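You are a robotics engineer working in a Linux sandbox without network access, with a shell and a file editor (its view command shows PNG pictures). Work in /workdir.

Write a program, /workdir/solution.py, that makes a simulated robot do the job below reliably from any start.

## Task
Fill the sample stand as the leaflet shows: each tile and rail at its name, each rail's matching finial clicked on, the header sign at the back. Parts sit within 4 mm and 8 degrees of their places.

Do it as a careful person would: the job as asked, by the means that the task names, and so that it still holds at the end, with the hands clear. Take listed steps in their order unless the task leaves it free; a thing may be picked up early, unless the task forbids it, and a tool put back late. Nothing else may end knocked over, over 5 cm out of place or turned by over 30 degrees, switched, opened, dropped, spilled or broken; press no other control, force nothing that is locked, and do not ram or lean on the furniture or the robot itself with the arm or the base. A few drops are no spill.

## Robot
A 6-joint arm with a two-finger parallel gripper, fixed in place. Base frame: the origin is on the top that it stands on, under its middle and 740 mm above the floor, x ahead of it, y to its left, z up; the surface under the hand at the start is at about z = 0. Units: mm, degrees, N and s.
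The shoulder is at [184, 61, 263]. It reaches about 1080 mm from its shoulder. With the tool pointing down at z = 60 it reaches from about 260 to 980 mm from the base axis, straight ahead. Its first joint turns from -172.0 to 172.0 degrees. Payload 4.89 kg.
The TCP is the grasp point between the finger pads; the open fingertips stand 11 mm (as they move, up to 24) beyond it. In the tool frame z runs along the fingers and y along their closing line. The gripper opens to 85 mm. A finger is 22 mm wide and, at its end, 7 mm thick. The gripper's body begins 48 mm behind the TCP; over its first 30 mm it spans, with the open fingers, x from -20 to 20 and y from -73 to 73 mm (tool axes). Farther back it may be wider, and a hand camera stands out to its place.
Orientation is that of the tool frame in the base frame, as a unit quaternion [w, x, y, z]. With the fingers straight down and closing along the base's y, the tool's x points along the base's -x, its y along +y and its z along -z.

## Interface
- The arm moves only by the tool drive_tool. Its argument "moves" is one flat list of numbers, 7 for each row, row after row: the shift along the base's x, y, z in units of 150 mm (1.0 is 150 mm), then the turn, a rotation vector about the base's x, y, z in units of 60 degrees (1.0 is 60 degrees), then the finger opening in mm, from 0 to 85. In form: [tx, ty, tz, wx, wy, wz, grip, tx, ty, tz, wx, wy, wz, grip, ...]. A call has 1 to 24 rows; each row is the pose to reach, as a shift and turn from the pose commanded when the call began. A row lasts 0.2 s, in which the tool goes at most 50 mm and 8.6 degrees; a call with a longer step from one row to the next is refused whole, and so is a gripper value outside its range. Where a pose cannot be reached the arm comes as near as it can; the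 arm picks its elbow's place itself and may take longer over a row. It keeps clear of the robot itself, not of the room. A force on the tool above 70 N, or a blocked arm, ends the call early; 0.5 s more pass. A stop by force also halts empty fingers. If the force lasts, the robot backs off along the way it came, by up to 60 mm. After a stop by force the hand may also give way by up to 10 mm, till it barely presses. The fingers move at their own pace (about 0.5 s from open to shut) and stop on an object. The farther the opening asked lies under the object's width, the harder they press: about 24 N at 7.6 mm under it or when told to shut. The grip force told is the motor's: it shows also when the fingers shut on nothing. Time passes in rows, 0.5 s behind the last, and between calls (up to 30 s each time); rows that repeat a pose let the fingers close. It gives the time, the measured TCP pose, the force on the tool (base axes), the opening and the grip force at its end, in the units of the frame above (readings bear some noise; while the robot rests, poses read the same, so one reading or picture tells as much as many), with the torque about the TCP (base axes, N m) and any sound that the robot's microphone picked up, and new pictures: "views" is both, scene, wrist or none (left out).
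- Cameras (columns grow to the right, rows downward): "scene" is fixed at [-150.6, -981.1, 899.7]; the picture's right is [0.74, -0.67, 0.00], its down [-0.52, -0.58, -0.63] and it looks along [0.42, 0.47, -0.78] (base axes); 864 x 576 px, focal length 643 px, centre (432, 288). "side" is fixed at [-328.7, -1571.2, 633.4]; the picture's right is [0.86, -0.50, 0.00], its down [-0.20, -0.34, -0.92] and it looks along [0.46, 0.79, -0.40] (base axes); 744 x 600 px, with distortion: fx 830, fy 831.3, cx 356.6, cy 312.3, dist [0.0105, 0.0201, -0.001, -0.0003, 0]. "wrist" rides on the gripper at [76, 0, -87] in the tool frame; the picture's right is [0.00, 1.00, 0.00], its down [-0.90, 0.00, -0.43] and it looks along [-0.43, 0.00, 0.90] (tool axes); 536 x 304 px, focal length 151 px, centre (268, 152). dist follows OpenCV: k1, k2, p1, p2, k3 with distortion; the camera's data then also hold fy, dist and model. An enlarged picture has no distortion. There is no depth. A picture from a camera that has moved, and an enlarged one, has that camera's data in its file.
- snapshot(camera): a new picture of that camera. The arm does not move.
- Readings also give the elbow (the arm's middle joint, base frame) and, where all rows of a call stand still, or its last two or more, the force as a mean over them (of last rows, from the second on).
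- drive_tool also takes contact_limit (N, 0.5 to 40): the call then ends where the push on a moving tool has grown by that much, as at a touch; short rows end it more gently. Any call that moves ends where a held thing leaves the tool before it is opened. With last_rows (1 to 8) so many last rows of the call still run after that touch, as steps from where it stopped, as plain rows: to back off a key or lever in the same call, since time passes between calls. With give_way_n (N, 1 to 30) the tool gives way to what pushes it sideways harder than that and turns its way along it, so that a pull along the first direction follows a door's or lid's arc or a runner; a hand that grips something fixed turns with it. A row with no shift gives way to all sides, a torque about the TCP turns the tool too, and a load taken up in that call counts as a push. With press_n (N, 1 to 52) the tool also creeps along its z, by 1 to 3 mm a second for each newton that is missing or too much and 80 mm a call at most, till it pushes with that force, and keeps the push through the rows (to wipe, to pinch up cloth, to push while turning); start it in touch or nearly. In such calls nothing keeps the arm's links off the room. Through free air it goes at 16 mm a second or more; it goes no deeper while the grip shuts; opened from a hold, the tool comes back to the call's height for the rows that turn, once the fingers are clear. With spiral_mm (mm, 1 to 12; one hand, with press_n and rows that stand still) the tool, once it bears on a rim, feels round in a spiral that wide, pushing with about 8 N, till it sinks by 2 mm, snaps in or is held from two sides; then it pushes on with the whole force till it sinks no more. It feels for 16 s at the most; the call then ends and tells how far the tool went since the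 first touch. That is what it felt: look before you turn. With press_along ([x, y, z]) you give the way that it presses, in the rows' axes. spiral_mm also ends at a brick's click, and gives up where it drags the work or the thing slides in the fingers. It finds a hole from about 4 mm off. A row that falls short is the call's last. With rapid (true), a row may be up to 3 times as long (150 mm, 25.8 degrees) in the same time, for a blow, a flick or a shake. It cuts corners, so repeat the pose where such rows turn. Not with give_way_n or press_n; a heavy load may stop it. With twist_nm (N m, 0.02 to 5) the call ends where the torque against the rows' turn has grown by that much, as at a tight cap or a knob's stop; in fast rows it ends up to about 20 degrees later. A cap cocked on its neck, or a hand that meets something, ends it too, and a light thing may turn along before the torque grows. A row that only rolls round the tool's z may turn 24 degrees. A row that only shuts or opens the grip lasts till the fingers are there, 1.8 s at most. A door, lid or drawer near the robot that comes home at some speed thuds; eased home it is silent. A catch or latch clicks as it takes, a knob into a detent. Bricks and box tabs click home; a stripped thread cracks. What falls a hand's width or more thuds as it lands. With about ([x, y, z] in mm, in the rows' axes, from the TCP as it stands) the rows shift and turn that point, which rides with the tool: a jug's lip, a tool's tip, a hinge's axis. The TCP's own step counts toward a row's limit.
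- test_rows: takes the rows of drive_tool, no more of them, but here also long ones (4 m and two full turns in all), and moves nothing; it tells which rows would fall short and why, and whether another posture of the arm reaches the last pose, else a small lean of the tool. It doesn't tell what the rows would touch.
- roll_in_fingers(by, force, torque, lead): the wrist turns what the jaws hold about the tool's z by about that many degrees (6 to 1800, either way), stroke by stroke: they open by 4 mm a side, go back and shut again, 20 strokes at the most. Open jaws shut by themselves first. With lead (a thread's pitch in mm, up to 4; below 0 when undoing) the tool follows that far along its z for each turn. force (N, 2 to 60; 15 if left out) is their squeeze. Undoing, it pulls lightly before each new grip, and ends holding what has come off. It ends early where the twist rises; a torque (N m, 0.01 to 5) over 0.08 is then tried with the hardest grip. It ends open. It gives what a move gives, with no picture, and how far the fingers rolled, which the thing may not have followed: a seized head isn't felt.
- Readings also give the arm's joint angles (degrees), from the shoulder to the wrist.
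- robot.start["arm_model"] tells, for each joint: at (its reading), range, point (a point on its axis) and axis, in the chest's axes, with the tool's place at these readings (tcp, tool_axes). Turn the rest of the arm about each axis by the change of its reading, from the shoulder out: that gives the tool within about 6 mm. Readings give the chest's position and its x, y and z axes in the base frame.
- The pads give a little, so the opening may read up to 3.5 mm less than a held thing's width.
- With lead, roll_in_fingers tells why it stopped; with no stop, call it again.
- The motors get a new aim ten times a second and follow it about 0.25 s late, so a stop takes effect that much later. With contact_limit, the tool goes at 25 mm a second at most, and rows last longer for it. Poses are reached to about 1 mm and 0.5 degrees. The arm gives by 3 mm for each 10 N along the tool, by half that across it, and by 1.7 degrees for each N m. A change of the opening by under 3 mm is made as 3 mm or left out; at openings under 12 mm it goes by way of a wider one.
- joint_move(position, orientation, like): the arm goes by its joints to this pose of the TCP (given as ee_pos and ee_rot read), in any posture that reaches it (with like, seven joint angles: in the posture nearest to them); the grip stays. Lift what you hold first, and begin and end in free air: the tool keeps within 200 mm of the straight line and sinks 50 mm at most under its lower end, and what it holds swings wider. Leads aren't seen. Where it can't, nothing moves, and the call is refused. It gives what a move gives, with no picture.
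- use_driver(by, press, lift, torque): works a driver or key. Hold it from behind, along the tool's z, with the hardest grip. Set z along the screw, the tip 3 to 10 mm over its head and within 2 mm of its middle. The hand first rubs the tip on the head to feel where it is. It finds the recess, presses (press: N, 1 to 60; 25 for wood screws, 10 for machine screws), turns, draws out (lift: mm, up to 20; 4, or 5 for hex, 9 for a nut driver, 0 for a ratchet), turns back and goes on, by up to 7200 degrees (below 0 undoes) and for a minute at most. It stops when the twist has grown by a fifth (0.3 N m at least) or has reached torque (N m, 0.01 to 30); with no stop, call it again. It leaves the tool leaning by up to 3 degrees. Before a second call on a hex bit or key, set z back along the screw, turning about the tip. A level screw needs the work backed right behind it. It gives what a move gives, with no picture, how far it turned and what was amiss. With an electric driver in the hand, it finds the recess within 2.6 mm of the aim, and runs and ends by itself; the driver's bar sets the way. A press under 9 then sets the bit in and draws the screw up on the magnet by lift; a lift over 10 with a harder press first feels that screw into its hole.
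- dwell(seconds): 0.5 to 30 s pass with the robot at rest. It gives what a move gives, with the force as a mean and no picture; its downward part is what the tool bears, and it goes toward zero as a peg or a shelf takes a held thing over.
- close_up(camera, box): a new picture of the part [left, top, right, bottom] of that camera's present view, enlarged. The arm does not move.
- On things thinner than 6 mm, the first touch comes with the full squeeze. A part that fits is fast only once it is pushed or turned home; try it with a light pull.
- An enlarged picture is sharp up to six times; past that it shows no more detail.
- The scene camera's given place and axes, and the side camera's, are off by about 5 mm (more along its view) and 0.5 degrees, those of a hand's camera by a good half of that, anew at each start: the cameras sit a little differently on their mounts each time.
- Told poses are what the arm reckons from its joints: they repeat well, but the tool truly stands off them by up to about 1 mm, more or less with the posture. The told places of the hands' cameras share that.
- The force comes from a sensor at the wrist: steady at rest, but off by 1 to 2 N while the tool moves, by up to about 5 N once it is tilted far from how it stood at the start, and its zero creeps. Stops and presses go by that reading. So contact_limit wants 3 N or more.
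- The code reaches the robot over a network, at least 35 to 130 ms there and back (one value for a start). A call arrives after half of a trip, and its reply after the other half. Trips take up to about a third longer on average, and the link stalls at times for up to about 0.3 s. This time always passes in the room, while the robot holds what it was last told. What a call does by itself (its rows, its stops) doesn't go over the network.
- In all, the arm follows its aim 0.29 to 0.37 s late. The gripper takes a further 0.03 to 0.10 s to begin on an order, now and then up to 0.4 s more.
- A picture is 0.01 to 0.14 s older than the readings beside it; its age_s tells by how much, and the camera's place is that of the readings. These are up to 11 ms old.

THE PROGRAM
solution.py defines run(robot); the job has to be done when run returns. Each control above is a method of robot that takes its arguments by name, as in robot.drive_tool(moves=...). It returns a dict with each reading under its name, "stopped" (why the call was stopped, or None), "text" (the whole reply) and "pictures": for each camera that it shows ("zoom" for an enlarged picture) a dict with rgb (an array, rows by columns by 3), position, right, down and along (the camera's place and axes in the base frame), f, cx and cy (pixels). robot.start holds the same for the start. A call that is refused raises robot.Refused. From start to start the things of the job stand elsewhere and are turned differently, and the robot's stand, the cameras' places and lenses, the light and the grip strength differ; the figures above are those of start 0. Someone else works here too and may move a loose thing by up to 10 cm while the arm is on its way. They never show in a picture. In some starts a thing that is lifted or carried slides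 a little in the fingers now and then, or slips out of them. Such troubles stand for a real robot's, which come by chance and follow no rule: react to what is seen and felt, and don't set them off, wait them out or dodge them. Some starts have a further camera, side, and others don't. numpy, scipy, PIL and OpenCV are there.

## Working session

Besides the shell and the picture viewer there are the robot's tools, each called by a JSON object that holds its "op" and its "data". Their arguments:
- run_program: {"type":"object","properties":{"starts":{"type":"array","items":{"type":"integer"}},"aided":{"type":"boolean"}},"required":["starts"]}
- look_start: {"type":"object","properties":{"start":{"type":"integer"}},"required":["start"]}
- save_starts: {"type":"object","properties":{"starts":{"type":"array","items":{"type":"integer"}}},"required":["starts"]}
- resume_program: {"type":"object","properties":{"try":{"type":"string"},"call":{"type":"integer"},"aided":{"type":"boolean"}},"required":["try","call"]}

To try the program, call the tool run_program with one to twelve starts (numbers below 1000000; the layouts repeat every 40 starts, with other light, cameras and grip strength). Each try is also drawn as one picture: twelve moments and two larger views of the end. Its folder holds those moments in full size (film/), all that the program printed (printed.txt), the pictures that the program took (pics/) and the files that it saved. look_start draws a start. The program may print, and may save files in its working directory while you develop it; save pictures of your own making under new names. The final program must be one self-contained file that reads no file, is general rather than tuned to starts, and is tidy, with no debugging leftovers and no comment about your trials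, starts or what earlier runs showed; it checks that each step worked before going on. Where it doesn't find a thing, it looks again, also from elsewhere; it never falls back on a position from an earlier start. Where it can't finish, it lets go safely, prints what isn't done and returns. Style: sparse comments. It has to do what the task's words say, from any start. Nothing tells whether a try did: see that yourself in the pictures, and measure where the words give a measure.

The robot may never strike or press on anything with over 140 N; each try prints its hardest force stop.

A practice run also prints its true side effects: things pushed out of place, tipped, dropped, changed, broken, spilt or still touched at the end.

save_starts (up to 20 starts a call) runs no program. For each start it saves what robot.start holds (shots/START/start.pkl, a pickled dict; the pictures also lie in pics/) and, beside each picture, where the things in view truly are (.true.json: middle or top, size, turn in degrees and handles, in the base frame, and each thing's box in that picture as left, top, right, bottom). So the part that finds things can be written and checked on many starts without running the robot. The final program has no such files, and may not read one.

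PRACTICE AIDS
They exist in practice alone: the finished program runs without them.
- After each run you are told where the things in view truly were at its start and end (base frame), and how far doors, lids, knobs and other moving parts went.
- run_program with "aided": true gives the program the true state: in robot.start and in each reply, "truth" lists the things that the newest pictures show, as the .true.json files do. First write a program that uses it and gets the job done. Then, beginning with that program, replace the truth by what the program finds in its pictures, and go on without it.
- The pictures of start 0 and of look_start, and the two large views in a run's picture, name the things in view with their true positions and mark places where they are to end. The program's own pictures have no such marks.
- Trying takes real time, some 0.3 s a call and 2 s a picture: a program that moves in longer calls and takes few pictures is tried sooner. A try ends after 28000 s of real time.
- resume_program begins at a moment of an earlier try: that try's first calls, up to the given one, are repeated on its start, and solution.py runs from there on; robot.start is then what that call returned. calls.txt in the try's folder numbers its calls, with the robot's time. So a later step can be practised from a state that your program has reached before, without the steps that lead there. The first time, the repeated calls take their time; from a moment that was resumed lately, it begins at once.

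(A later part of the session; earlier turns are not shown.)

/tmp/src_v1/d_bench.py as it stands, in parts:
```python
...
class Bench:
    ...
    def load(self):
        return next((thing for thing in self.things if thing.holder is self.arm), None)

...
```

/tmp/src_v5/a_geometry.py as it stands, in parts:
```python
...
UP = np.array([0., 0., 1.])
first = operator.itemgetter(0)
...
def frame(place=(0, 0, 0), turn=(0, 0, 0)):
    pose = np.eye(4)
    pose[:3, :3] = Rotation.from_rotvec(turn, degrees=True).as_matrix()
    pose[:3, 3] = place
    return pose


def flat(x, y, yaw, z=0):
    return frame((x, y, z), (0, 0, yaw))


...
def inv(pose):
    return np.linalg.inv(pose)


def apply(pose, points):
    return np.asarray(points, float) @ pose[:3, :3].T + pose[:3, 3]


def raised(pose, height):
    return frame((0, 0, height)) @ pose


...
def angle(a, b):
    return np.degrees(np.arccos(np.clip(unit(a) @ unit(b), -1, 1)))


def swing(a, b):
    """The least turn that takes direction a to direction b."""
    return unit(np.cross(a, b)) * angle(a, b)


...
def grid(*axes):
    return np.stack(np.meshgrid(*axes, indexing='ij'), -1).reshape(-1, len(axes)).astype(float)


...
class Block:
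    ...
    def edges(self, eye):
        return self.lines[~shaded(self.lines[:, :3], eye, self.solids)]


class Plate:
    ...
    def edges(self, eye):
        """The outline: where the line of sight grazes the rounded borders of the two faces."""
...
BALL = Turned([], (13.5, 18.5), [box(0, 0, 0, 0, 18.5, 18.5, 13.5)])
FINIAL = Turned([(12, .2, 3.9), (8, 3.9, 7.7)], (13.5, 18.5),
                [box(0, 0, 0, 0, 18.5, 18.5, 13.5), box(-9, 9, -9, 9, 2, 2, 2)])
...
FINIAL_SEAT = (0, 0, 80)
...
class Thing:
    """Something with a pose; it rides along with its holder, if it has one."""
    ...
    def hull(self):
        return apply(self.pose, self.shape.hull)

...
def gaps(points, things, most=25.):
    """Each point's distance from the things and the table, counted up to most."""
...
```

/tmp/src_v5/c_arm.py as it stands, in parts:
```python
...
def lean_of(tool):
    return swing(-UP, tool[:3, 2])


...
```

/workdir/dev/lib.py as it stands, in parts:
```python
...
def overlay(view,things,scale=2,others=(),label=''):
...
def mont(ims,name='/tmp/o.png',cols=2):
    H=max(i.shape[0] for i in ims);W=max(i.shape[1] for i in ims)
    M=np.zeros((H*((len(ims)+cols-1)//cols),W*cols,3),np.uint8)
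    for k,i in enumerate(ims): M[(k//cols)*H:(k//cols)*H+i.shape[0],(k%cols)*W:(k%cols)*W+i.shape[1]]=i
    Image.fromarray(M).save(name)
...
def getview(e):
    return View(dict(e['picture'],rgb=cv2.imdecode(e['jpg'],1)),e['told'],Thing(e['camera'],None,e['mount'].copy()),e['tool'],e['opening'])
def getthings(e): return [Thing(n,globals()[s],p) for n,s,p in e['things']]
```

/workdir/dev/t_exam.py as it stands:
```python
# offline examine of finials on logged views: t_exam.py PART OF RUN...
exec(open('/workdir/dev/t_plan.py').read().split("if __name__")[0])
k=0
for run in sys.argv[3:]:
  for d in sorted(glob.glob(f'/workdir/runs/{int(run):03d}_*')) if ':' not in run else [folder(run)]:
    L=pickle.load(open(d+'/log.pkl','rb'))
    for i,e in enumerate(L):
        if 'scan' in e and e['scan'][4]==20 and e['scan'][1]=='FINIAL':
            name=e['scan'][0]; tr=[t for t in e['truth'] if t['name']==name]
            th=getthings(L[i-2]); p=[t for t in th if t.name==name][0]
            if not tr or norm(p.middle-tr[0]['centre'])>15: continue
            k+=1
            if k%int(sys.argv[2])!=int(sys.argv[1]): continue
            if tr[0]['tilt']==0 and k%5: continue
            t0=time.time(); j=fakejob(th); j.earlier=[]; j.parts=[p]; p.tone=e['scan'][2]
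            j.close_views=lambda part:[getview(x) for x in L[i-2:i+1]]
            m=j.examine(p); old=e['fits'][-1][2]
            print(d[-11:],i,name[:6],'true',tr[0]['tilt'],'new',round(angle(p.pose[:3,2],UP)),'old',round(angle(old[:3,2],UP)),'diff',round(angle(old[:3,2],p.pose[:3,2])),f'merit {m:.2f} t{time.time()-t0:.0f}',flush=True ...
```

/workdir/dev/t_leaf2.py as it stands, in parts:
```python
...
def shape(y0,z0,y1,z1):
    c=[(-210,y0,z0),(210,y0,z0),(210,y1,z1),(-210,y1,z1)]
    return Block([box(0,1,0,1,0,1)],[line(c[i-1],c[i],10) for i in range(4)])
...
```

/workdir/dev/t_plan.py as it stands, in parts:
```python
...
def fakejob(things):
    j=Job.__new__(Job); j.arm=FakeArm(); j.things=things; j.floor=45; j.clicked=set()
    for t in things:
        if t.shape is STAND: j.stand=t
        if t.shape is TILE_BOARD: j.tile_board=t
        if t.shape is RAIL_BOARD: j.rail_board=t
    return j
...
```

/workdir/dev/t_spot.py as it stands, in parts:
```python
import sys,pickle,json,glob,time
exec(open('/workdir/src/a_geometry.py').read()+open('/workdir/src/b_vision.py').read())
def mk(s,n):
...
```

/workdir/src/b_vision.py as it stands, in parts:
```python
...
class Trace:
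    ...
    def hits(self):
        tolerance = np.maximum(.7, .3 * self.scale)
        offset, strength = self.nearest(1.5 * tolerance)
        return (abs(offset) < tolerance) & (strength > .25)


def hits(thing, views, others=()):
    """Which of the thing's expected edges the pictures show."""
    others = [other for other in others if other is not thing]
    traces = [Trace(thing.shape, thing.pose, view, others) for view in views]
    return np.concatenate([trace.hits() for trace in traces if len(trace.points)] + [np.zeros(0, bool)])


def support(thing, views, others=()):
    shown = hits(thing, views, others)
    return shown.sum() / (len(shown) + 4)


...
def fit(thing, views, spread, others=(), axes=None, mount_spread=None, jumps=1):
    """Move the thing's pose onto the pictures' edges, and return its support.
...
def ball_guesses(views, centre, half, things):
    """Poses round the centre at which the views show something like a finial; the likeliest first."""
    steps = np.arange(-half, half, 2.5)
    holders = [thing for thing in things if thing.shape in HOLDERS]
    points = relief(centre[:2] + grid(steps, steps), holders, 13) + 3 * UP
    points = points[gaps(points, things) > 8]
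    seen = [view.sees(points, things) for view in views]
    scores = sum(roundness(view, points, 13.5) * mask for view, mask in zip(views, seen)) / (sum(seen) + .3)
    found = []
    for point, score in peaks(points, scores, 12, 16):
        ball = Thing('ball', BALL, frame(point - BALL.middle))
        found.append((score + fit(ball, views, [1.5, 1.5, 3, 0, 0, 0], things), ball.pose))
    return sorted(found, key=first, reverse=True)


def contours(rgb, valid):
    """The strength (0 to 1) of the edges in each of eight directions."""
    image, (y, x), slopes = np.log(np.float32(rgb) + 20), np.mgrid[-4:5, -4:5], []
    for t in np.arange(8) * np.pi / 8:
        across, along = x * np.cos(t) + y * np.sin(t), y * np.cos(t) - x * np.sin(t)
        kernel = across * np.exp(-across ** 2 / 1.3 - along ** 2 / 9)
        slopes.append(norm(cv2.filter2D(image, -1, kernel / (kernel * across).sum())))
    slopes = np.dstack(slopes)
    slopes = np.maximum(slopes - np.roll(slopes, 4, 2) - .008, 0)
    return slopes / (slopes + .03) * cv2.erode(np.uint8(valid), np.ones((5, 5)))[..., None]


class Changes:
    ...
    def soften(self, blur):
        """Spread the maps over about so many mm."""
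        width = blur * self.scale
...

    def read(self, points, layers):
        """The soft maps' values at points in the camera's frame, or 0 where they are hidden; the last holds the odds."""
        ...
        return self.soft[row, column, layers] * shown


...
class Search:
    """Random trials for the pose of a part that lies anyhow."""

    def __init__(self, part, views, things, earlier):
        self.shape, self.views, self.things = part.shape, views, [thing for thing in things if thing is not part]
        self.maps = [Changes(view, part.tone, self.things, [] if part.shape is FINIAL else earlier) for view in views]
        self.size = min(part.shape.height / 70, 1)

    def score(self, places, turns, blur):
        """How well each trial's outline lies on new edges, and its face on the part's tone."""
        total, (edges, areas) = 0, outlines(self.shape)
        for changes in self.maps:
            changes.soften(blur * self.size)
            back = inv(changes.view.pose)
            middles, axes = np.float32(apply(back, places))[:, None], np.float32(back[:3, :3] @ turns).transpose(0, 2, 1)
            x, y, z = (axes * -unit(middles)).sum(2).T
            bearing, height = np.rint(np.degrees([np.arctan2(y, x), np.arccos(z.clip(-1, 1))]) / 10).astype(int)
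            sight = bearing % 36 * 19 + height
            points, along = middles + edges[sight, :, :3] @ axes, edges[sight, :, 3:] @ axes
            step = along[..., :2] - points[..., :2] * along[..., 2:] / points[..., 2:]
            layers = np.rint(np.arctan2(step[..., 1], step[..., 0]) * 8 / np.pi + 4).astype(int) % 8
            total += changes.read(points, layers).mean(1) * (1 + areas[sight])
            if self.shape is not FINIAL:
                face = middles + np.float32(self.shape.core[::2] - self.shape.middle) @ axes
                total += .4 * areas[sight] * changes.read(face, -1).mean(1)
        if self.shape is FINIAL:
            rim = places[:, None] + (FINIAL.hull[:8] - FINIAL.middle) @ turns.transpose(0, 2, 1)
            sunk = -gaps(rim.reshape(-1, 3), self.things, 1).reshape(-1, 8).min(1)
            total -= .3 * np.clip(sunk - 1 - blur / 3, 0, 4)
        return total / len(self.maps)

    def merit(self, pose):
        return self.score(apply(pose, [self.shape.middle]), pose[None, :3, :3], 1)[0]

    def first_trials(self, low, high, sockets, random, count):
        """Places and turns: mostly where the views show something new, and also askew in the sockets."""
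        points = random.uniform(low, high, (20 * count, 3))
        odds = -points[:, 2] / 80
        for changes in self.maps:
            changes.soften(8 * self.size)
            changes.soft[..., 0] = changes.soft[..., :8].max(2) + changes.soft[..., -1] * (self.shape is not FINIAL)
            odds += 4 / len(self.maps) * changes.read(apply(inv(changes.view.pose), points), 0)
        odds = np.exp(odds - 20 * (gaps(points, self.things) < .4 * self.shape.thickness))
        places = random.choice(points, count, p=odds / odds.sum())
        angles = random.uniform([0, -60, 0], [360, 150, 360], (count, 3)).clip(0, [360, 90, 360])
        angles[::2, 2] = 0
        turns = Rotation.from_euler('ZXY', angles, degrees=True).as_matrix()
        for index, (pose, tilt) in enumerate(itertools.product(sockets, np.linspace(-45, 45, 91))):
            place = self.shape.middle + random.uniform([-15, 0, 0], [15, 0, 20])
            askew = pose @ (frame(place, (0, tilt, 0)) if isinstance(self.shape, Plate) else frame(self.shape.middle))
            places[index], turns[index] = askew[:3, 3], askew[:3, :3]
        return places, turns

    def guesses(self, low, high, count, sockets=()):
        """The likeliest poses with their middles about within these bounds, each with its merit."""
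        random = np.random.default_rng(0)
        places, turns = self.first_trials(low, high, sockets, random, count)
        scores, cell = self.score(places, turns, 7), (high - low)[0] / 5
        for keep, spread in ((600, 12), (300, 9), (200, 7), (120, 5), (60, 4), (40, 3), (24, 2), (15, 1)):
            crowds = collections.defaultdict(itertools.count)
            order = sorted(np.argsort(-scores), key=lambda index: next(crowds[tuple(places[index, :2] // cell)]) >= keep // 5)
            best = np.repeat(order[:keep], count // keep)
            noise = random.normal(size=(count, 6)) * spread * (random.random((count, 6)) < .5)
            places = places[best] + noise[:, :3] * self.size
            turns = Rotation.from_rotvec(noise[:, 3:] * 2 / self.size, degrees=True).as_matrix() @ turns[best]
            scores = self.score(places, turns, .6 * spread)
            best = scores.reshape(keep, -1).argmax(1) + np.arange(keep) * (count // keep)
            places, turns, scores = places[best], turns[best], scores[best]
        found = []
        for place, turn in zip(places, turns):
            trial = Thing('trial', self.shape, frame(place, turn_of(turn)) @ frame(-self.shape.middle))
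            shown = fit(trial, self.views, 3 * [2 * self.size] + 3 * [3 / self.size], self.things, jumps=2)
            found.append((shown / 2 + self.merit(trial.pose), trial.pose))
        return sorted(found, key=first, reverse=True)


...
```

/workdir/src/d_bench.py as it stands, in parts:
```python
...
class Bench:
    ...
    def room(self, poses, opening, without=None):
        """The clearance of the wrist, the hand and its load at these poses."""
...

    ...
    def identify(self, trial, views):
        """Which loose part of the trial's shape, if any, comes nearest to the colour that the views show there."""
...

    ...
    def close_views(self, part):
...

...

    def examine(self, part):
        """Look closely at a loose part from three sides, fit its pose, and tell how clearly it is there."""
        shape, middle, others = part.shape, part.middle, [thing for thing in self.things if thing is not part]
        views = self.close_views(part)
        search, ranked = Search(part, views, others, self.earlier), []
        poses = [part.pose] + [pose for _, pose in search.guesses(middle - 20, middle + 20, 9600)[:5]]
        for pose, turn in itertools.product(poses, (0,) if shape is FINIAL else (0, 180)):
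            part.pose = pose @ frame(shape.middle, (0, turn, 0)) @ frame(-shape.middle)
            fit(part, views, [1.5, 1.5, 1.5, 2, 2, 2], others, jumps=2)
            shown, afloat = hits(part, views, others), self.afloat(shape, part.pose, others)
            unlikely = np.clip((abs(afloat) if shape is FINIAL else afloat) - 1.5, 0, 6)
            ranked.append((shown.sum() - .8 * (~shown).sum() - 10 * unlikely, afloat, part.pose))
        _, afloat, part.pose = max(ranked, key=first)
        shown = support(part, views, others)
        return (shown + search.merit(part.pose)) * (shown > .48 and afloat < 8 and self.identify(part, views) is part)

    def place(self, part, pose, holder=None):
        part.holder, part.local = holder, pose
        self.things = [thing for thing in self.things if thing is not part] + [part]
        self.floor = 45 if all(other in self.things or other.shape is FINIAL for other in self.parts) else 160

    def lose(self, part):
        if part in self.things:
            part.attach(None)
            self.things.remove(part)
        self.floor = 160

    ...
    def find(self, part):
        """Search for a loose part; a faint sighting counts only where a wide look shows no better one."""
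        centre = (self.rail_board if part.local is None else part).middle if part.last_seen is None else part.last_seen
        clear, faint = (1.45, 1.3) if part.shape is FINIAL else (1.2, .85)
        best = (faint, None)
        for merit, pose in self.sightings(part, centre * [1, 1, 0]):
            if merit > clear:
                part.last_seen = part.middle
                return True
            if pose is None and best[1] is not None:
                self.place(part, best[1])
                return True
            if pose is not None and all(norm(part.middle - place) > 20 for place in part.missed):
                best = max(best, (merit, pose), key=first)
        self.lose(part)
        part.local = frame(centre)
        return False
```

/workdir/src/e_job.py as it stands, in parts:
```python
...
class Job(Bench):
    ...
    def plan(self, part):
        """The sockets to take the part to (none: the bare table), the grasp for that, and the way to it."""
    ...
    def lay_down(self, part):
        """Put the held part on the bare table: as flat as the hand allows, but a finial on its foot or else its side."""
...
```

```bash
cd /workdir; cat > /tmp/t.py <<'E'
exec(open('/workdir/dev/t_plan.py').read().split("if __name__")[0])
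L=load('19:56'); ims=[]
for i in (172,184):
    e=L[i]; th=getthings(L[i-2]); p=[t for t in th if t.name=='brass finial'][0]; p.tone=e['scan'][2]; others=[t for t in th if t is not p]
    views=[getview(x) for x in L[i-2:i+1]]
    s=Search(p,views,others,[]); mid=apply(e['fits'][-1][2],FINIAL.middle)
    for m,q in s.guesses(p.middle-20,p.middle+20,9600)[:6]: print(round(m,2),apply(q,FINIAL.middle),q[:3,2],gaps(apply(q,FINIAL.hull),others).min().round(1))
    R=[]
    for az,tl in itertools.product(range(0,360,15),(0,40,80,130)):
        p.pose=flat(*mid[:2],az,mid[2])@frame(turn=(0,tl,0))@frame(-FINIAL.middle)
        m0=s.merit(p.pose)
        fit(p,views,[1,1,1,5,5,0],others); h=hits(p,views,others)
        R.append((h.sum()-.8*(~h).sum(),h.mean(),m0,s.merit(p.pose),gaps(p.hull,others).min(),p.pose))
    R.sort(key=first,reverse=True)
    for r in R[:3]+[r for r in R if r[4]>-2][:4]: print(np.array(r[:5]),r[5][:3,2],apply(r[5],FINIAL.middle))
    p.pose=[r for r in R if r[4]>-2][0][5]
    ims+=[overlay(v,[p],1,others) for v in views]
    ims+=[cv2.resize(np.uint8(np.dstack([c.edges.max(2)*255]*3)),None,fx=2,fy=2) for c in s.maps]
mont(ims,cols=3)
E
python3 /tmp/t.py
```

```text
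0.89 [ 400.1  -504.33   22.57] [-0.42  0.04  0.91] 1.0
0.87 [ 402.73 -503.57   19.8 ] [-0.33 -0.03  0.94] -1.2
0.87 [ 402.21 -503.74   19.33] [-0.37 -0.05  0.93] -1.9
0.87 [ 403.95 -502.21   19.29] [-0.19  0.1   0.98] -1.2
0.86 [ 402.85 -503.47   19.69] [-0.31 -0.02  0.95] -1.4
0.86 [ 402.75 -503.59   19.87] [-0.33 -0.04  0.94] -1.2
[73.2   0.6   0.54  0.61 -0.63] [ 0.43 -0.88  0.18] [ 403.09 -504.8    14.68]
[66.2   0.63  0.34  0.27 -5.04] [-0.07  0.09  0.99] [ 403.03 -504.8    14.52]
[65.2   0.62  0.35  0.28 -5.  ] [-0.06  0.1   0.99] [ 403.03 -504.8    14.52]
[73.2   0.6   0.54  0.61 -0.63] [ 0.43 -0.88  0.18] [ 403.09 -504.8    14.68]
[59.8   0.57  0.53  0.63 -0.67] [ 0.43 -0.88  0.18] [ 403.05 -504.77   14.67]
[44.2   0.56  0.38  0.4  -1.93] [0.99 0.04 0.15] [ 403.01 -504.76   14.55]
[26.2   0.51  0.37  0.47  1.4 ] [ 0.28 -0.57 -0.77] [ 403.14 -504.6    14.79]
0.87 [ 402.04 -506.94   18.67] [-0.34  0.13  0.93] -2.7
0.87 [ 402.02 -506.83   18.71] [-0.34  0.14  0.93] -2.7
0.87 [ 400.05 -508.37   22.13] [-0.35  0.06  0.94] 0.8
0.81 [ 399.97 -504.09   21.25] [-0.37  0.51  0.78] -0.5
0.81 [ 400.39 -507.24   21.01] [-0.24  0.21  0.95] 0.1
0.81 [ 401.14 -501.41   19.14] [-0.19  0.71  0.68] -1.5
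[84.2   0.61  0.5   0.66 -0.45] [ 0.38 -0.91  0.15] [ 402.56 -509.15   14.31]
[83.4   0.61  0.61  0.68 -0.45] [ 0.38 -0.91  0.15] [ 402.52 -509.15   14.37]
[53.4   0.62  0.04  0.11 -7.71] [0.57 0.03 0.82] [ 402.49 -509.03   14.08]
[84.2   0.61  0.5   0.66 -0.45] [ 0.38 -0.91  0.15] [ 402.56 -509.15   14.31]
[83.4   0.61  0.61  0.68 -0.45] [ 0.38 -0.91  0.15] [ 402.52 -509.15   14.37]
[25.6   0.5   0.41  0.43  1.05] [-0.04 -0.69 -0.72] [ 402.47 -508.92   14.29]
[19.6   0.49  0.48  0.51  1.18] [ 0.16 -0.69 -0.7 ] [ 402.48 -508.86   14.35]
```

View /tmp/o.png

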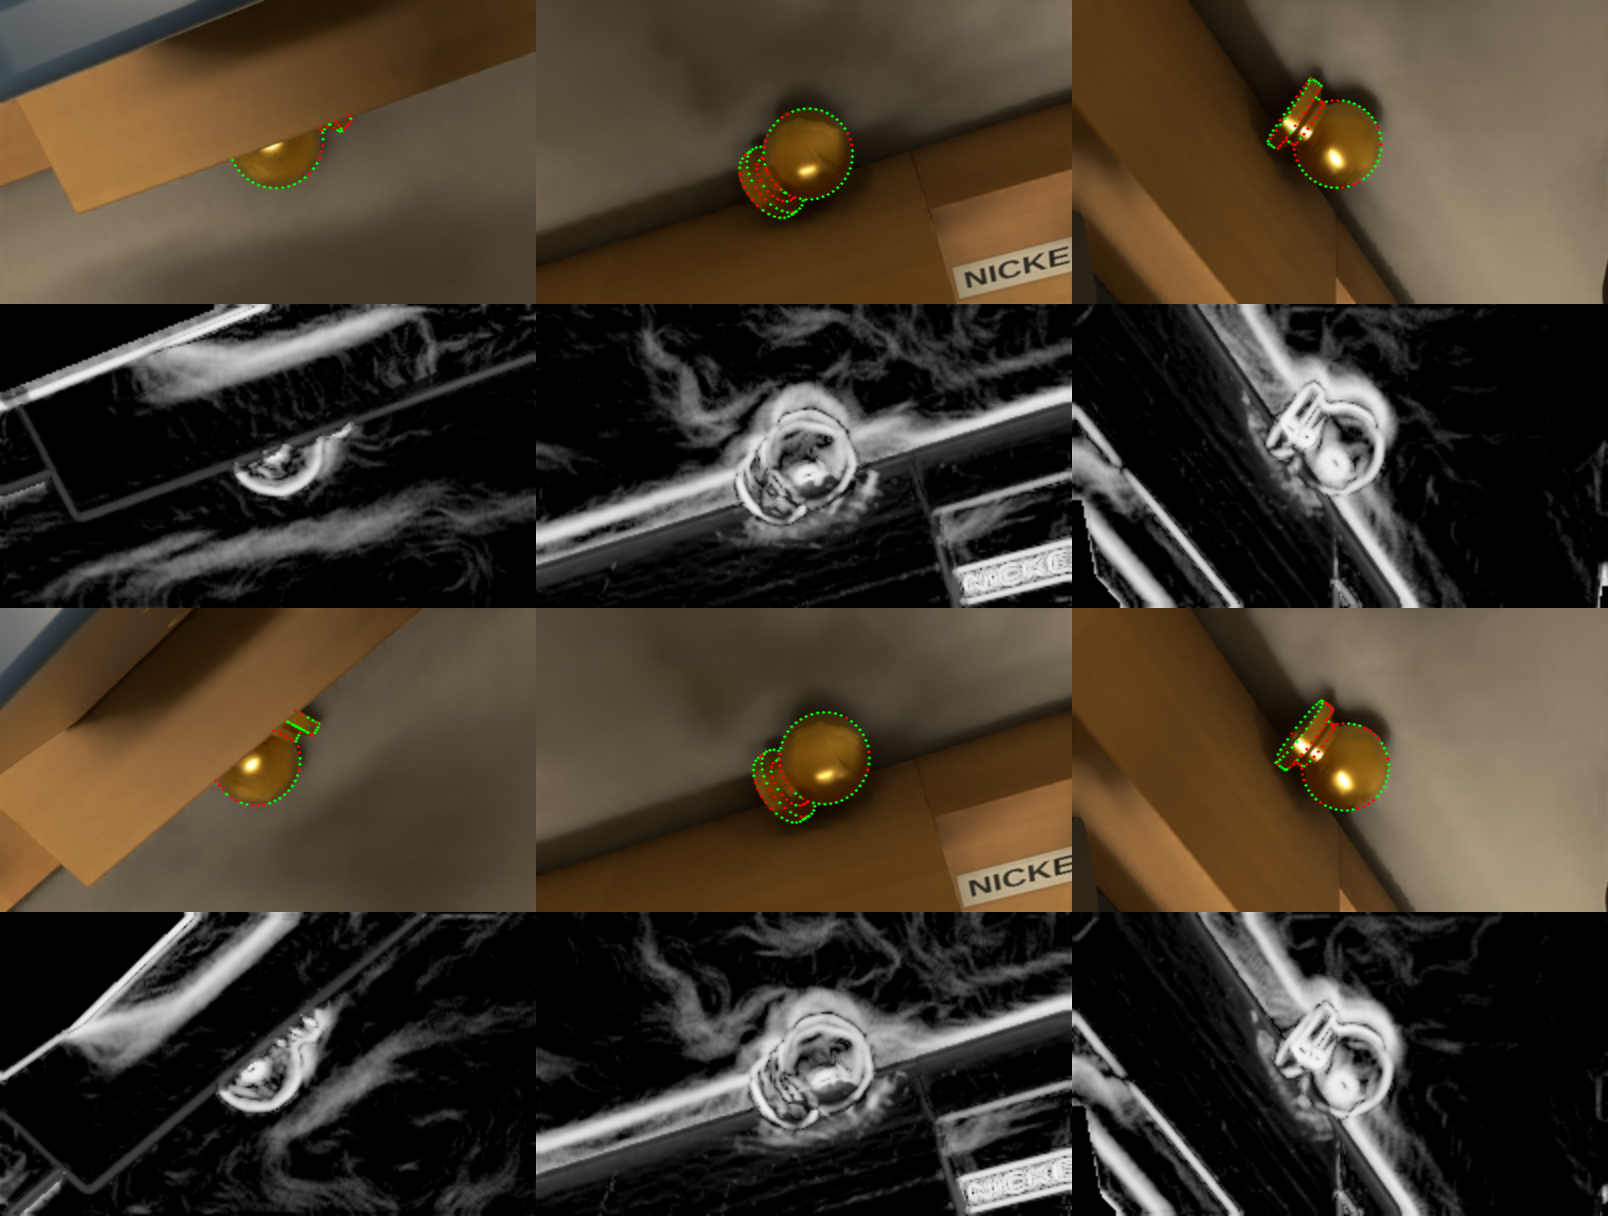

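```bash
cd /workdir; cp /tmp/src_v5/b_vision.py src/b_vision.py; python3 - <<'E'
def sub(f,a,b):
    s=open(f).read(); assert s.count(a)==1,(f,a,s.count(a)); open(f,'w').write(s.replace(a,b))
A,B,C,D,E='src/a_geometry.py','src/b_vision.py','src/c_arm.py','src/d_bench.py','src/e_job.py'
s=open(B).read()
s=s.replace("""        self.size = min(part.shape.height / 70, 1)
""","")
s=s.replace("changes.soften(blur * self.size)","changes.soften(blur)").replace("changes.soften(8 * self.size)","changes.soften(8)")
s=s.replace("changes.soft[..., -1] * (self.shape is not FINIAL)","changes.soft[..., -1]")
s=s.replace("noise[:, :3] * self.size","noise[:, :3]").replace("noise[:, 3:] * 2 / self.size","2 * noise[:, 3:]")
s=s.replace("3 * [2 * self.size] + 3 * [3 / self.size]","[2, 2, 2, 3, 3, 3]")
s=s.replace("pose[None, :3, :3], 1)[0]","pose[None, :3, :3], .5 if self.shape is FINIAL else 1)[0]")
s=s.replace('''        return sorted(found, key=first, reverse=True)


def off_colour''','''        return sorted(found, key=first, reverse=True)

    def attitudes(self, middle):
        """Like guesses, for a finial: the ball is fitted near the middle, and the collar is tried all round it."""
        ball, found = Thing('ball', BALL, frame(middle - BALL.middle)), []
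        fit(ball, self.views, [4, 4, 4, 0, 0, 0], self.things, jumps=2)
        for bearing, tilt in [(0, 0), *grid(range(0, 360, 15), [25, 45, 65, 83, 100, 117, 133, 160])]:
            pose = frame(ball.middle, (0, 0, bearing)) @ frame(turn=(0, tilt, 0)) @ frame(-FINIAL.middle)
            sunk = -gaps(apply(pose, FINIAL.hull[:8]), self.things, 0).min()
            found.append((self.merit(pose) - .15 * max(sunk - 1.5, 0), pose))
        return sorted(found, key=first, reverse=True)


def off_colour''')
s=s.replace('"""Random trials for the pose of a part that lies anyhow."""','"""Trials for the pose of a part that lies anyhow."""')
open(B,'w').write(s)
s=open(D).read()
a=s.index("        poses = [part.pose] + [pose for"); b=s.index("            shown, afloat = hits(part")
s=s[:a]+'''        if shape is FINIAL:
            poses, spread = [pose for _, pose in search.attitudes(middle)[:14]], [.7, .7, .7, 4, 4, 0]
        else:
            poses = [part.pose] + [pose for _, pose in search.guesses(middle - 20, middle + 20, 9600)[:5]]
            poses += [pose @ frame(shape.middle, (0, 180, 0)) @ frame(-shape.middle) for pose in poses]
            spread = [1.5, 1.5, 1.5, 2, 2, 2]
        for part.pose in poses:
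            fit(part, views, spread, others, jumps=2)
'''+s[b:]
s=s.replace("(1.45, 1.3) if part.shape is FINIAL","(1.4, 1.1) if part.shape is FINIAL")
open(D,'w').write(s)
E
sed -i 's/if not tr or norm(p.middle-tr\[0\]\[.centre.\])>15: continue/if not tr: continue\n            if norm(p.middle-tr[0]["centre"])>15: tr=[dict(tilt=-1)]/' dev/t_exam.py
export OMP_NUM_THREADS=1; (python3 dev/t_exam.py 0 2 19 17 > /tmp/e0 &  python3 dev/t_exam.py 1 2 19 17 > /tmp/e1; wait); sort /tmp/e0 /tmp/e1 | awk '{d=$5-$7; if (d<0) d=-d; if ($5>=0 && (d>4 || $11>4 || $13<1.6) || $5<0 && $13>0) print}'; cat /tmp/e0 /tmp/e1 | wc -l;  grep -c "true -1" /tmp/e0 /tmp/e1
```

```text
017_start53 109 nickel true 0 new 1 old 1 diff 0 merit 1.49 t4
017_start79 97 nickel true 90 new 89 old 89 diff 0 merit 1.34 t5
019_start50 118 nickel true 135 new 26 old 136 diff 133 merit 0.00 t6
019_start50 189 nickel true 135 new 25 old 135 diff 110 merit 0.00 t5
019_start50 242 nickel true 135 new 22 old 135 diff 113 merit 0.00 t5
019_start50 252 nickel true 135 new 130 old 135 diff 8 merit 0.00 t6
019_start50 79 nickel true 135 new 117 old 136 diff 45 merit 0.00 t6
019_start50 89 nickel true 135 new 48 old 136 diff 174 merit 0.00 t6
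019_start56 101 brass  true 132 new 131 old 132 diff 93 merit 0.00 t6
019_start56 172 brass  true 80 new 80 old 12 diff 87 merit 1.21 t8
019_start56 184 brass  true 81 new 81 old 16 diff 95 merit 1.28 t5
019_start56 193 brass  true 81 new 82 old 22 diff 90 merit 1.22 t7
019_start56 263 brass  true 81 new 116 old 24 diff 124 merit 0.00 t6
019_start59 87 nickel true 0 new 0 old 0 diff 0 merit 1.53 t4
019_start60 118 brass  true 132 new 162 old 132 diff 58 merit 0.00 t7
019_start60 92 brass  true 132 new 120 old 132 diff 17 merit 0.00 t8
019_start63 69 nickel true 0 new 3 old 0 diff 3 merit 0.00 t4
118
/tmp/e0:27
/tmp/e1:25
```

```bash
cd /workdir; python3 - <<'E'
def sub(f,a,b):
    s=open(f).read(); assert s.count(a)==1,(f,a,s.count(a)); open(f,'w').write(s.replace(a,b))
B='src/b_vision.py'
sub(B,"""        ball, found = Thing('ball', BALL, frame(middle - BALL.middle)), []
        fit(ball, self.views, [4, 4, 4, 0, 0, 0], self.things, jumps=2)
""","""        balls = [Thing('ball', BALL, pose) for _, pose in ball_guesses(self.views, middle, 25, self.things)[:3]]
        balls.append(Thing('ball', BALL, frame(middle - BALL.middle)))
        ball, found = max(balls, key=lambda ball: fit(ball, self.views, [2, 2, 3, 0, 0, 0], self.things, jumps=2)), []
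""")
E
export OMP_NUM_THREADS=1; (python3 dev/t_exam.py 0 2 19 17 > /tmp/e0 &  python3 dev/t_exam.py 1 2 19 17 > /tmp/e1; wait); sort /tmp/e0 /tmp/e1 | awk '{d=$5-$7; if (d<0) d=-d; if ($5>=0 && (d>4 || $11>4 || $13<1.6) || $5<0 && $13>0) print}'; cat /tmp/e0 /tmp/e1 | wc -l;  grep -c "true -1" /tmp/e0 /tmp/e1
```

```text
017_start53 109 nickel true 0 new 1 old 1 diff 0 merit 1.50 t9
017_start79 97 nickel true 90 new 89 old 89 diff 0 merit 1.34 t6
019_start50 118 nickel true 135 new 27 old 136 diff 133 merit 0.00 t6
019_start50 189 nickel true 135 new 29 old 135 diff 133 merit 0.00 t6
019_start50 242 nickel true 135 new 27 old 135 diff 133 merit 0.00 t7
019_start50 252 nickel true 135 new 115 old 135 diff 110 merit 0.00 t6
019_start50 79 nickel true 135 new 158 old 136 diff 62 merit 0.00 t8
019_start50 89 nickel true 135 new 47 old 136 diff 174 merit 0.00 t8
019_start56 101 brass  true 132 new 131 old 132 diff 93 merit 0.00 t7
019_start56 172 brass  true 80 new 80 old 12 diff 87 merit 1.21 t7
019_start56 184 brass  true 81 new 81 old 16 diff 95 merit 1.29 t7
019_start56 193 brass  true 81 new 82 old 22 diff 90 merit 1.24 t8
019_start56 263 brass  true 81 new 82 old 24 diff 89 merit 1.30 t9
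019_start57 83 copper true -1 new 132 old 132 diff 0 merit 1.95 t7
019_start57 88 copper true -1 new 132 old 132 diff 0 merit 1.98 t10
019_start59 87 nickel true 0 new 0 old 0 diff 0 merit 1.52 t6
019_start60 118 brass  true 132 new 6 old 132 diff 138 merit 0.00 t11
019_start60 92 brass  true 132 new 96 old 132 diff 132 merit 0.00 t8
118
/tmp/e0:27
/tmp/e1:25
```

```bash
cd /workdir; cat > /tmp/t.py <<'E'
exec(open('/workdir/dev/t_plan.py').read().split("if __name__")[0])
ims=[]
for run,i in (('19:60',92),('19:50',79)):
    L=load(run); e=L[i]; th=getthings(L[i-2]); p=[t for t in th if t.name==e['scan'][0]][0]; p.tone=e['scan'][2]; others=[t for t in th if t is not p]
    views=[getview(x) for x in L[i-2:i+1]]
    s=Search(p,views,others,[]); old=e['fits'][-1][2]; print('start',p.middle,'old',apply(old,FINIAL.middle),old[:3,2],s.merit(old))
    print([(round(m,2),apply(q,BALL.middle)) for m,q in ball_guesses(views,p.middle,25,others)[:3]])
    b=Thing('b',BALL,frame(apply(old,FINIAL.middle)-BALL.middle)); print(support(b,views,others))
    A=s.attitudes(p.middle)
    for m,q in A[:5]: print(round(m,2),apply(q,FINIAL.middle),q[:3,2])
    p.pose=A[0][1]
    ims+=[overlay(v,[p],1,others) for v in views]
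mont(ims,cols=3)
E
python3 /tmp/t.py
```

```text
start [  58.81 -298.62   14.78] old [  47.63 -299.82   12.17] [ 0.66  0.34 -0.67] 1.144211000298556
[(np.float64(0.63), array([  59.2 , -296.49,   16.13])), (np.float64(0.63), array([  33.78, -305.93,   12.38])), (np.float64(0.47), array([  37.51, -289.42,   15.18]))]
0.7364864864864865
0.44 [  33.9  -305.96   11.9 ] [-0.95 -0.25 -0.17]
0.41 [  33.9  -305.96   11.9 ] [-0.85 -0.49 -0.17]
0.39 [  33.9  -305.96   11.9 ] [-0.73  0.   -0.68]
0.38 [  33.9  -305.96   11.9 ] [-0.71 -0.19 -0.68]
0.37 [  33.9  -305.96   11.9 ] [-0.86 -0.23 -0.45]
start [ 305.72 -667.24   25.89] old [ 300.21 -661.46   13.39] [-0.68 -0.12 -0.72] 0.7346162502050367
[(np.float64(0.74), array([ 306.85, -664.25,   13.72])), (np.float64(0.62), array([ 287.94, -666.56,   23.23])), (np.float64(0.48), array([ 327.34, -665.44,   17.65]))]
0.4732824427480916
0.44 [ 306.85 -664.21   13.49] [ 0.3   0.17 -0.94]
0.43 [ 306.85 -664.21   13.49] [ 0.98  0.   -0.17]
0.41 [ 306.85 -664.21   13.49] [ 0.63 -0.37 -0.68]
0.39 [ 306.85 -664.21   13.49] [ 0.95 -0.25 -0.17]
0.39 [ 306.85 -664.21   13.49] [ 0.33  0.09 -0.94]
```

View /tmp/o.png

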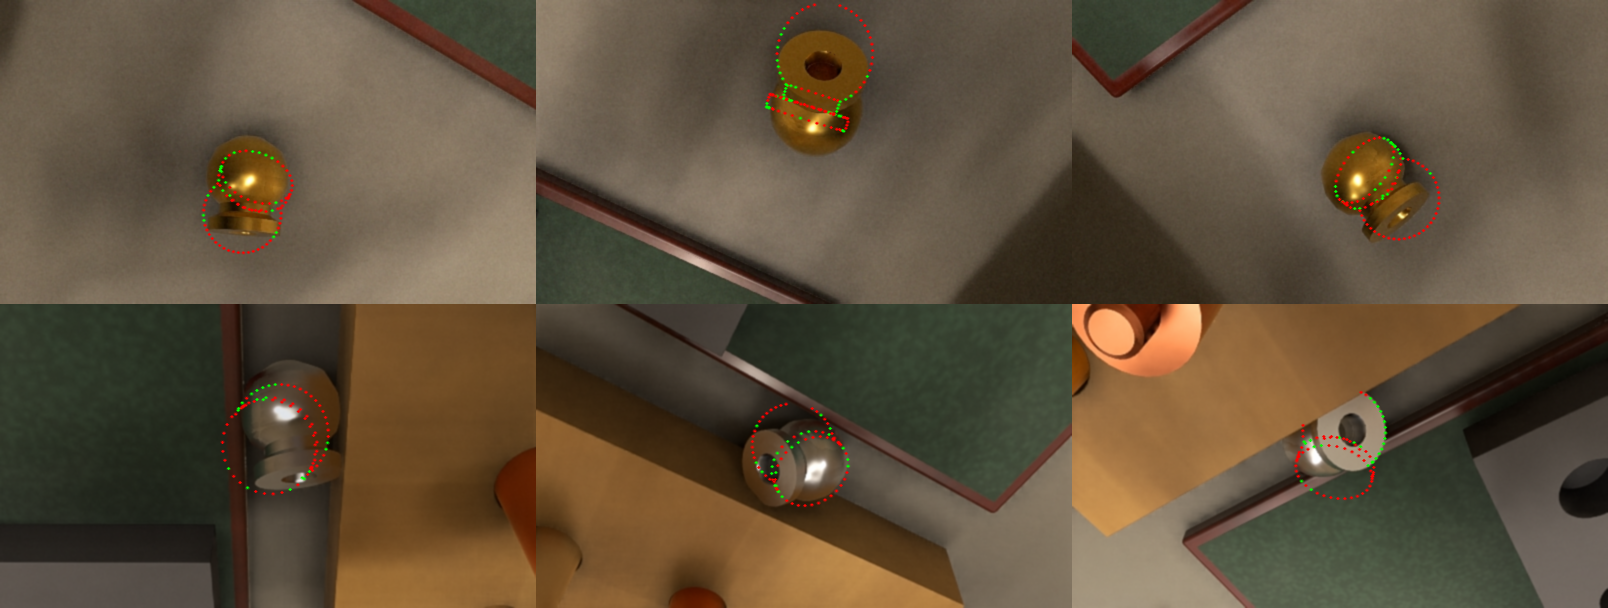

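```bash
cd /workdir; cp /tmp/src_v5/b_vision.py src/b_vision.py; python3 - <<'E'
def sub(f,a,b):
    s=open(f).read(); assert s.count(a)==1,(f,a,s.count(a)); open(f,'w').write(s.replace(a,b))
B,D='src/b_vision.py','src/d_bench.py'
sub(B,'''        return sorted(found, key=first, reverse=True)


def off_colour''','''        return sorted(found, key=first, reverse=True)

    def attitudes(self, middle):
        """Poses of a finial with its ball at the middle and its collar wherever there is room; the likeliest first."""
        found = []
        for bearing, tilt in [(0, 0), *grid(range(0, 360, 15), [25, 45, 65, 83, 100, 117, 133, 160])]:
            pose = frame(middle, (0, 0, bearing)) @ frame(turn=(0, tilt, 0)) @ frame(-FINIAL.middle)
            if gaps(apply(pose, FINIAL.hull[:8]), self.things).min() > -3:
                found.append(pose)
        return sorted(found, key=self.merit, reverse=True)


def off_colour''')
s=open(D).read()
a=s.index("    def examine"); b=s.index("    def place(")
s=s[:a]+'''    def examine(self, part):
        """Look closely at a loose part from three sides, fit its pose, and tell how clearly it is there."""
        shape, middle, others = part.shape, part.middle, [thing for thing in self.things if thing is not part]
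        views = self.close_views(part)
        search = Search(part, views, others, self.earlier)

        def choose(poses, spread, least):
            ranked = []
            for part.pose in poses:
                fit(part, views, spread, others, jumps=2)
                shown, afloat = hits(part, views, others), self.afloat(shape, part.pose, others)
                unlikely = min(max(afloat - 1.5, least - afloat, 0), 6)
                ranked.append((shown.sum() - .8 * (~shown).sum() - 8 * unlikely, part.pose))
            part.pose = max(ranked, key=first)[1]

        poses = [part.pose] + [pose for _, pose in search.guesses(middle - 20, middle + 20, 9600)[:5]]
        if shape is not FINIAL:
            poses += [pose @ frame(shape.middle, (0, 180, 0)) @ frame(-shape.middle) for pose in poses]
        choose(poses, [1.5, 1.5, 1.5, 2, 2, 2], -np.inf)
        if shape is FINIAL:
            choose([part.pose] + search.attitudes(part.middle)[:8], [.7, .7, .7, 4, 4, 0], -1.5)
        shown = support(part, views, others)
        plausible = shown > .48 and self.afloat(shape, part.pose, others) < 8 and self.identify(part, views) is part
        return plausible * (shown + search.merit(part.pose))

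'''+s[b:]
open(D,'w').write(s)
E
export OMP_NUM_THREADS=1; (python3 dev/t_exam.py 0 2 19 17 > /tmp/e0 &  python3 dev/t_exam.py 1 2 19 17 > /tmp/e1; wait); sort /tmp/e0 /tmp/e1 | awk '{d=$5-$7; if (d<0) d=-d; if ($5>=0 && (d>4 || $11>4 || $13<1.6) || $5<0 && $13>0) print}'; cat /tmp/e0 /tmp/e1 | wc -l;  grep -c "true -1" /tmp/e0 /tmp/e1
```

```text
Still running in the background as job /tmp/bash_jobs.1000/fd16f48b6c2d (pid 6381).
```

```bash
cat /tmp/bash_jobs.1000/fd16f48b6c2d/std*; cd /workdir; cat > /tmp/t.py <<'E'
exec(open('/workdir/dev/t_plan.py').read().split("if __name__")[0])
for run,i,pose in (('19:50',79,None),('19:56',172,frame((403,-504.8,14.6),swing(UP,np.array([.43,-.88,.18])))@frame(-FINIAL.middle)),('19:60',92,None),('19:60',97,None),('19:56',88,None),('19:56',93,None),('19:56',101,None),('19:57',194,None)):
    L=load(run); e=L[i]; th=getthings(L[i-2]); j=fakejob(th); by={t.name:t for t in th}; p=by[e['scan'][0]]
    p.pose=e['fits'][-1][2] if pose is None else pose; p.seat=(by[p.name.split()[0]+' rail'],FINIAL_SEAT)
    j.arm.aim=e['tool']; t0=time.time()
    try:
        so,(held,w,o),path=j.plan(p); tool=p.pose@inv(held)
        print(run,i,round(angle(p.pose[:3,2],UP)),p.middle,'->',so[0].holder.name if so else 'table',round(w,1),round(o),'beta',round(angle(-inv(held)[:3,2],UP)),'lean',lean_of(tool),'room',round(j.room([tool],w,p),1),round(time.time()-t0,1),'s')
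        if not so:
            a=j.arm; a.load=p; a.pose=a.aim=raised(tool,16); a.opening=27; p.holder=a; p.local=held
            sc=[x for x in L[:i] if x['camera']=='scene']
            a.cameras={'scene':None}; a.view=lambda *x:getview(sc[0]); a.look=lambda *x:getview([x for x in L if x['camera']=='scene'][-1])
            s=pickle.load(open(f'/workdir/shots/{int(run[3:])%40}/start.pkl','rb'))
            j.follow=lambda path:None; a.move=lambda path,**k:setattr(a,'pose',raised(path[-1],3)); j.release=lambda h:None
            j.lay_down(p); print('    laid',p.middle,round(angle(p.pose[:3,2],UP)),p.pose[:3,2],'lean',lean_of(a.pose),round(time.time()-t0,1),'s')
    except Trouble as e: print(run,i,e,round(time.time()-t0,1),'s')
E
python3 /tmp/t.py
```

```text
017_start53 109 nickel true 0 new 1 old 1 diff 0 merit 1.50 t14
017_start79 585 nickel true -1 new 112 old 112 diff 0 merit 0.56 t10
017_start79 97 nickel true 90 new 89 old 89 diff 0 merit 1.43 t10
019_start50 108 nickel true -1 new 136 old 136 diff 0 merit 1.58 t13
019_start50 118 nickel true 135 new 136 old 136 diff 0 merit 1.40 t9
019_start50 189 nickel true 135 new 135 old 135 diff 0 merit 1.40 t10
019_start50 242 nickel true 135 new 135 old 135 diff 0 merit 1.53 t8
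019_start50 252 nickel true 135 new 135 old 135 diff 0 merit 1.41 t9
019_start50 79 nickel true 135 new 136 old 136 diff 0 merit 1.49 t13
019_start50 89 nickel true 135 new 136 old 136 diff 0 merit 1.53 t12
019_start52 78 nickel true -1 new 0 old 0 diff 0 merit 1.44 t13
019_start56 172 brass  true 80 new 80 old 12 diff 87 merit 1.21 t10
019_start56 184 brass  true 81 new 81 old 16 diff 94 merit 1.28 t12
019_start56 193 brass  true 81 new 81 old 22 diff 90 merit 1.22 t11
019_start56 233 brass  true -1 new 82 old 19 diff 98 merit 1.33 t10
019_start56 263 brass  true 81 new 82 old 24 diff 89 merit 1.30 t12
019_start57 83 copper true -1 new 132 old 132 diff 0 merit 1.96 t13
019_start57 88 copper true -1 new 132 old 132 diff 0 merit 2.00 t12
019_start59 104 brass  true -1 new 96 old 96 diff 0 merit 0.72 t11
019_start59 87 nickel true 0 new 0 old 0 diff 0 merit 1.54 t11
118
/tmp/e0:27
/tmp/e1:25
19:50 79 136 [ 300.21 -661.46   13.39] -> table 34.8 49 beta 136 lean [-0. -0.  0.] room 1.8 19.8 s
    laid [  64.05 -566.36   14.16] 132 [-0.68 -0.3  -0.67] lean [-15.   0.   0.] 20.7 s
19:56 172 80 [ 403.  -504.8   14.6] -> table 35.1 49 beta 61 lean [ 7.76 28.98 -0.  ] room 1.9 36.0 s
    laid [ 509.47 -448.83   16.11] 80 [0.32 0.93 0.18] lean [-25.98 -15.     0.  ] 36.9 s
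19:60 92 132 [  47.63 -299.82   12.17] -> table 27.0 41 beta 132 lean [-0.  0.  0.] room 2.2 3.3 s
    laid [518.46 -77.06  15.85] 87 [-0.85  0.53  0.05] lean [22.5  38.97 -0.  ] 3.9 s
19:60 97 132 [564.93 -79.65  12.29] -> table 27.0 41 beta 120 lean [ -5.15 -10.46   0.  ] room 4.2 1.5 s
    laid [559.18 -77.47  14.5 ] 90 [-0.87  0.5   0.  ] lean [15.   25.98 -0.  ] 2.0 s
19:56 88 90 [ 202.7  -892.47   13.94] -> table 27.0 34 beta 90 lean [-0. -0.  0.] room 3.9 1.3 s
    laid [  59.82 -640.39   14.5 ] 90 [ 0.02 -1.   -0.  ] lean [-0.  0.  0.] 1.9 s
19:56 93 91 [ 501.84 -440.85   13.97] -> table 27.0 41 beta 91 lean [-0.  0.  0.] room 4.0 18.5 s
    laid [ 499.82 -440.39   14.5 ] 91 [-0.5   0.87 -0.01] lean [-0. -0.  0.] 19.2 s
19:56 101 132 [ 459.65 -545.61   12.87] -> table 27.0 34 beta 132 lean [ 0. -0.  0.] room 2.1 6.8 s
    laid [ 504.64 -432.03   15.85] 87 [0.51 0.86 0.06] lean [ 38.97 -22.5    0.  ] 7.4 s
19:57 194 132 [638.7   23.38  12.72] -> table 27.0 41 beta 120 lean [  0.08 -12.01   0.  ] room 4.6 1.1 s
    laid [589.67  23.12  14.5 ] 90 [-1.  0.  0.] lean [ 0. 30. -0.] 1.6 s
```

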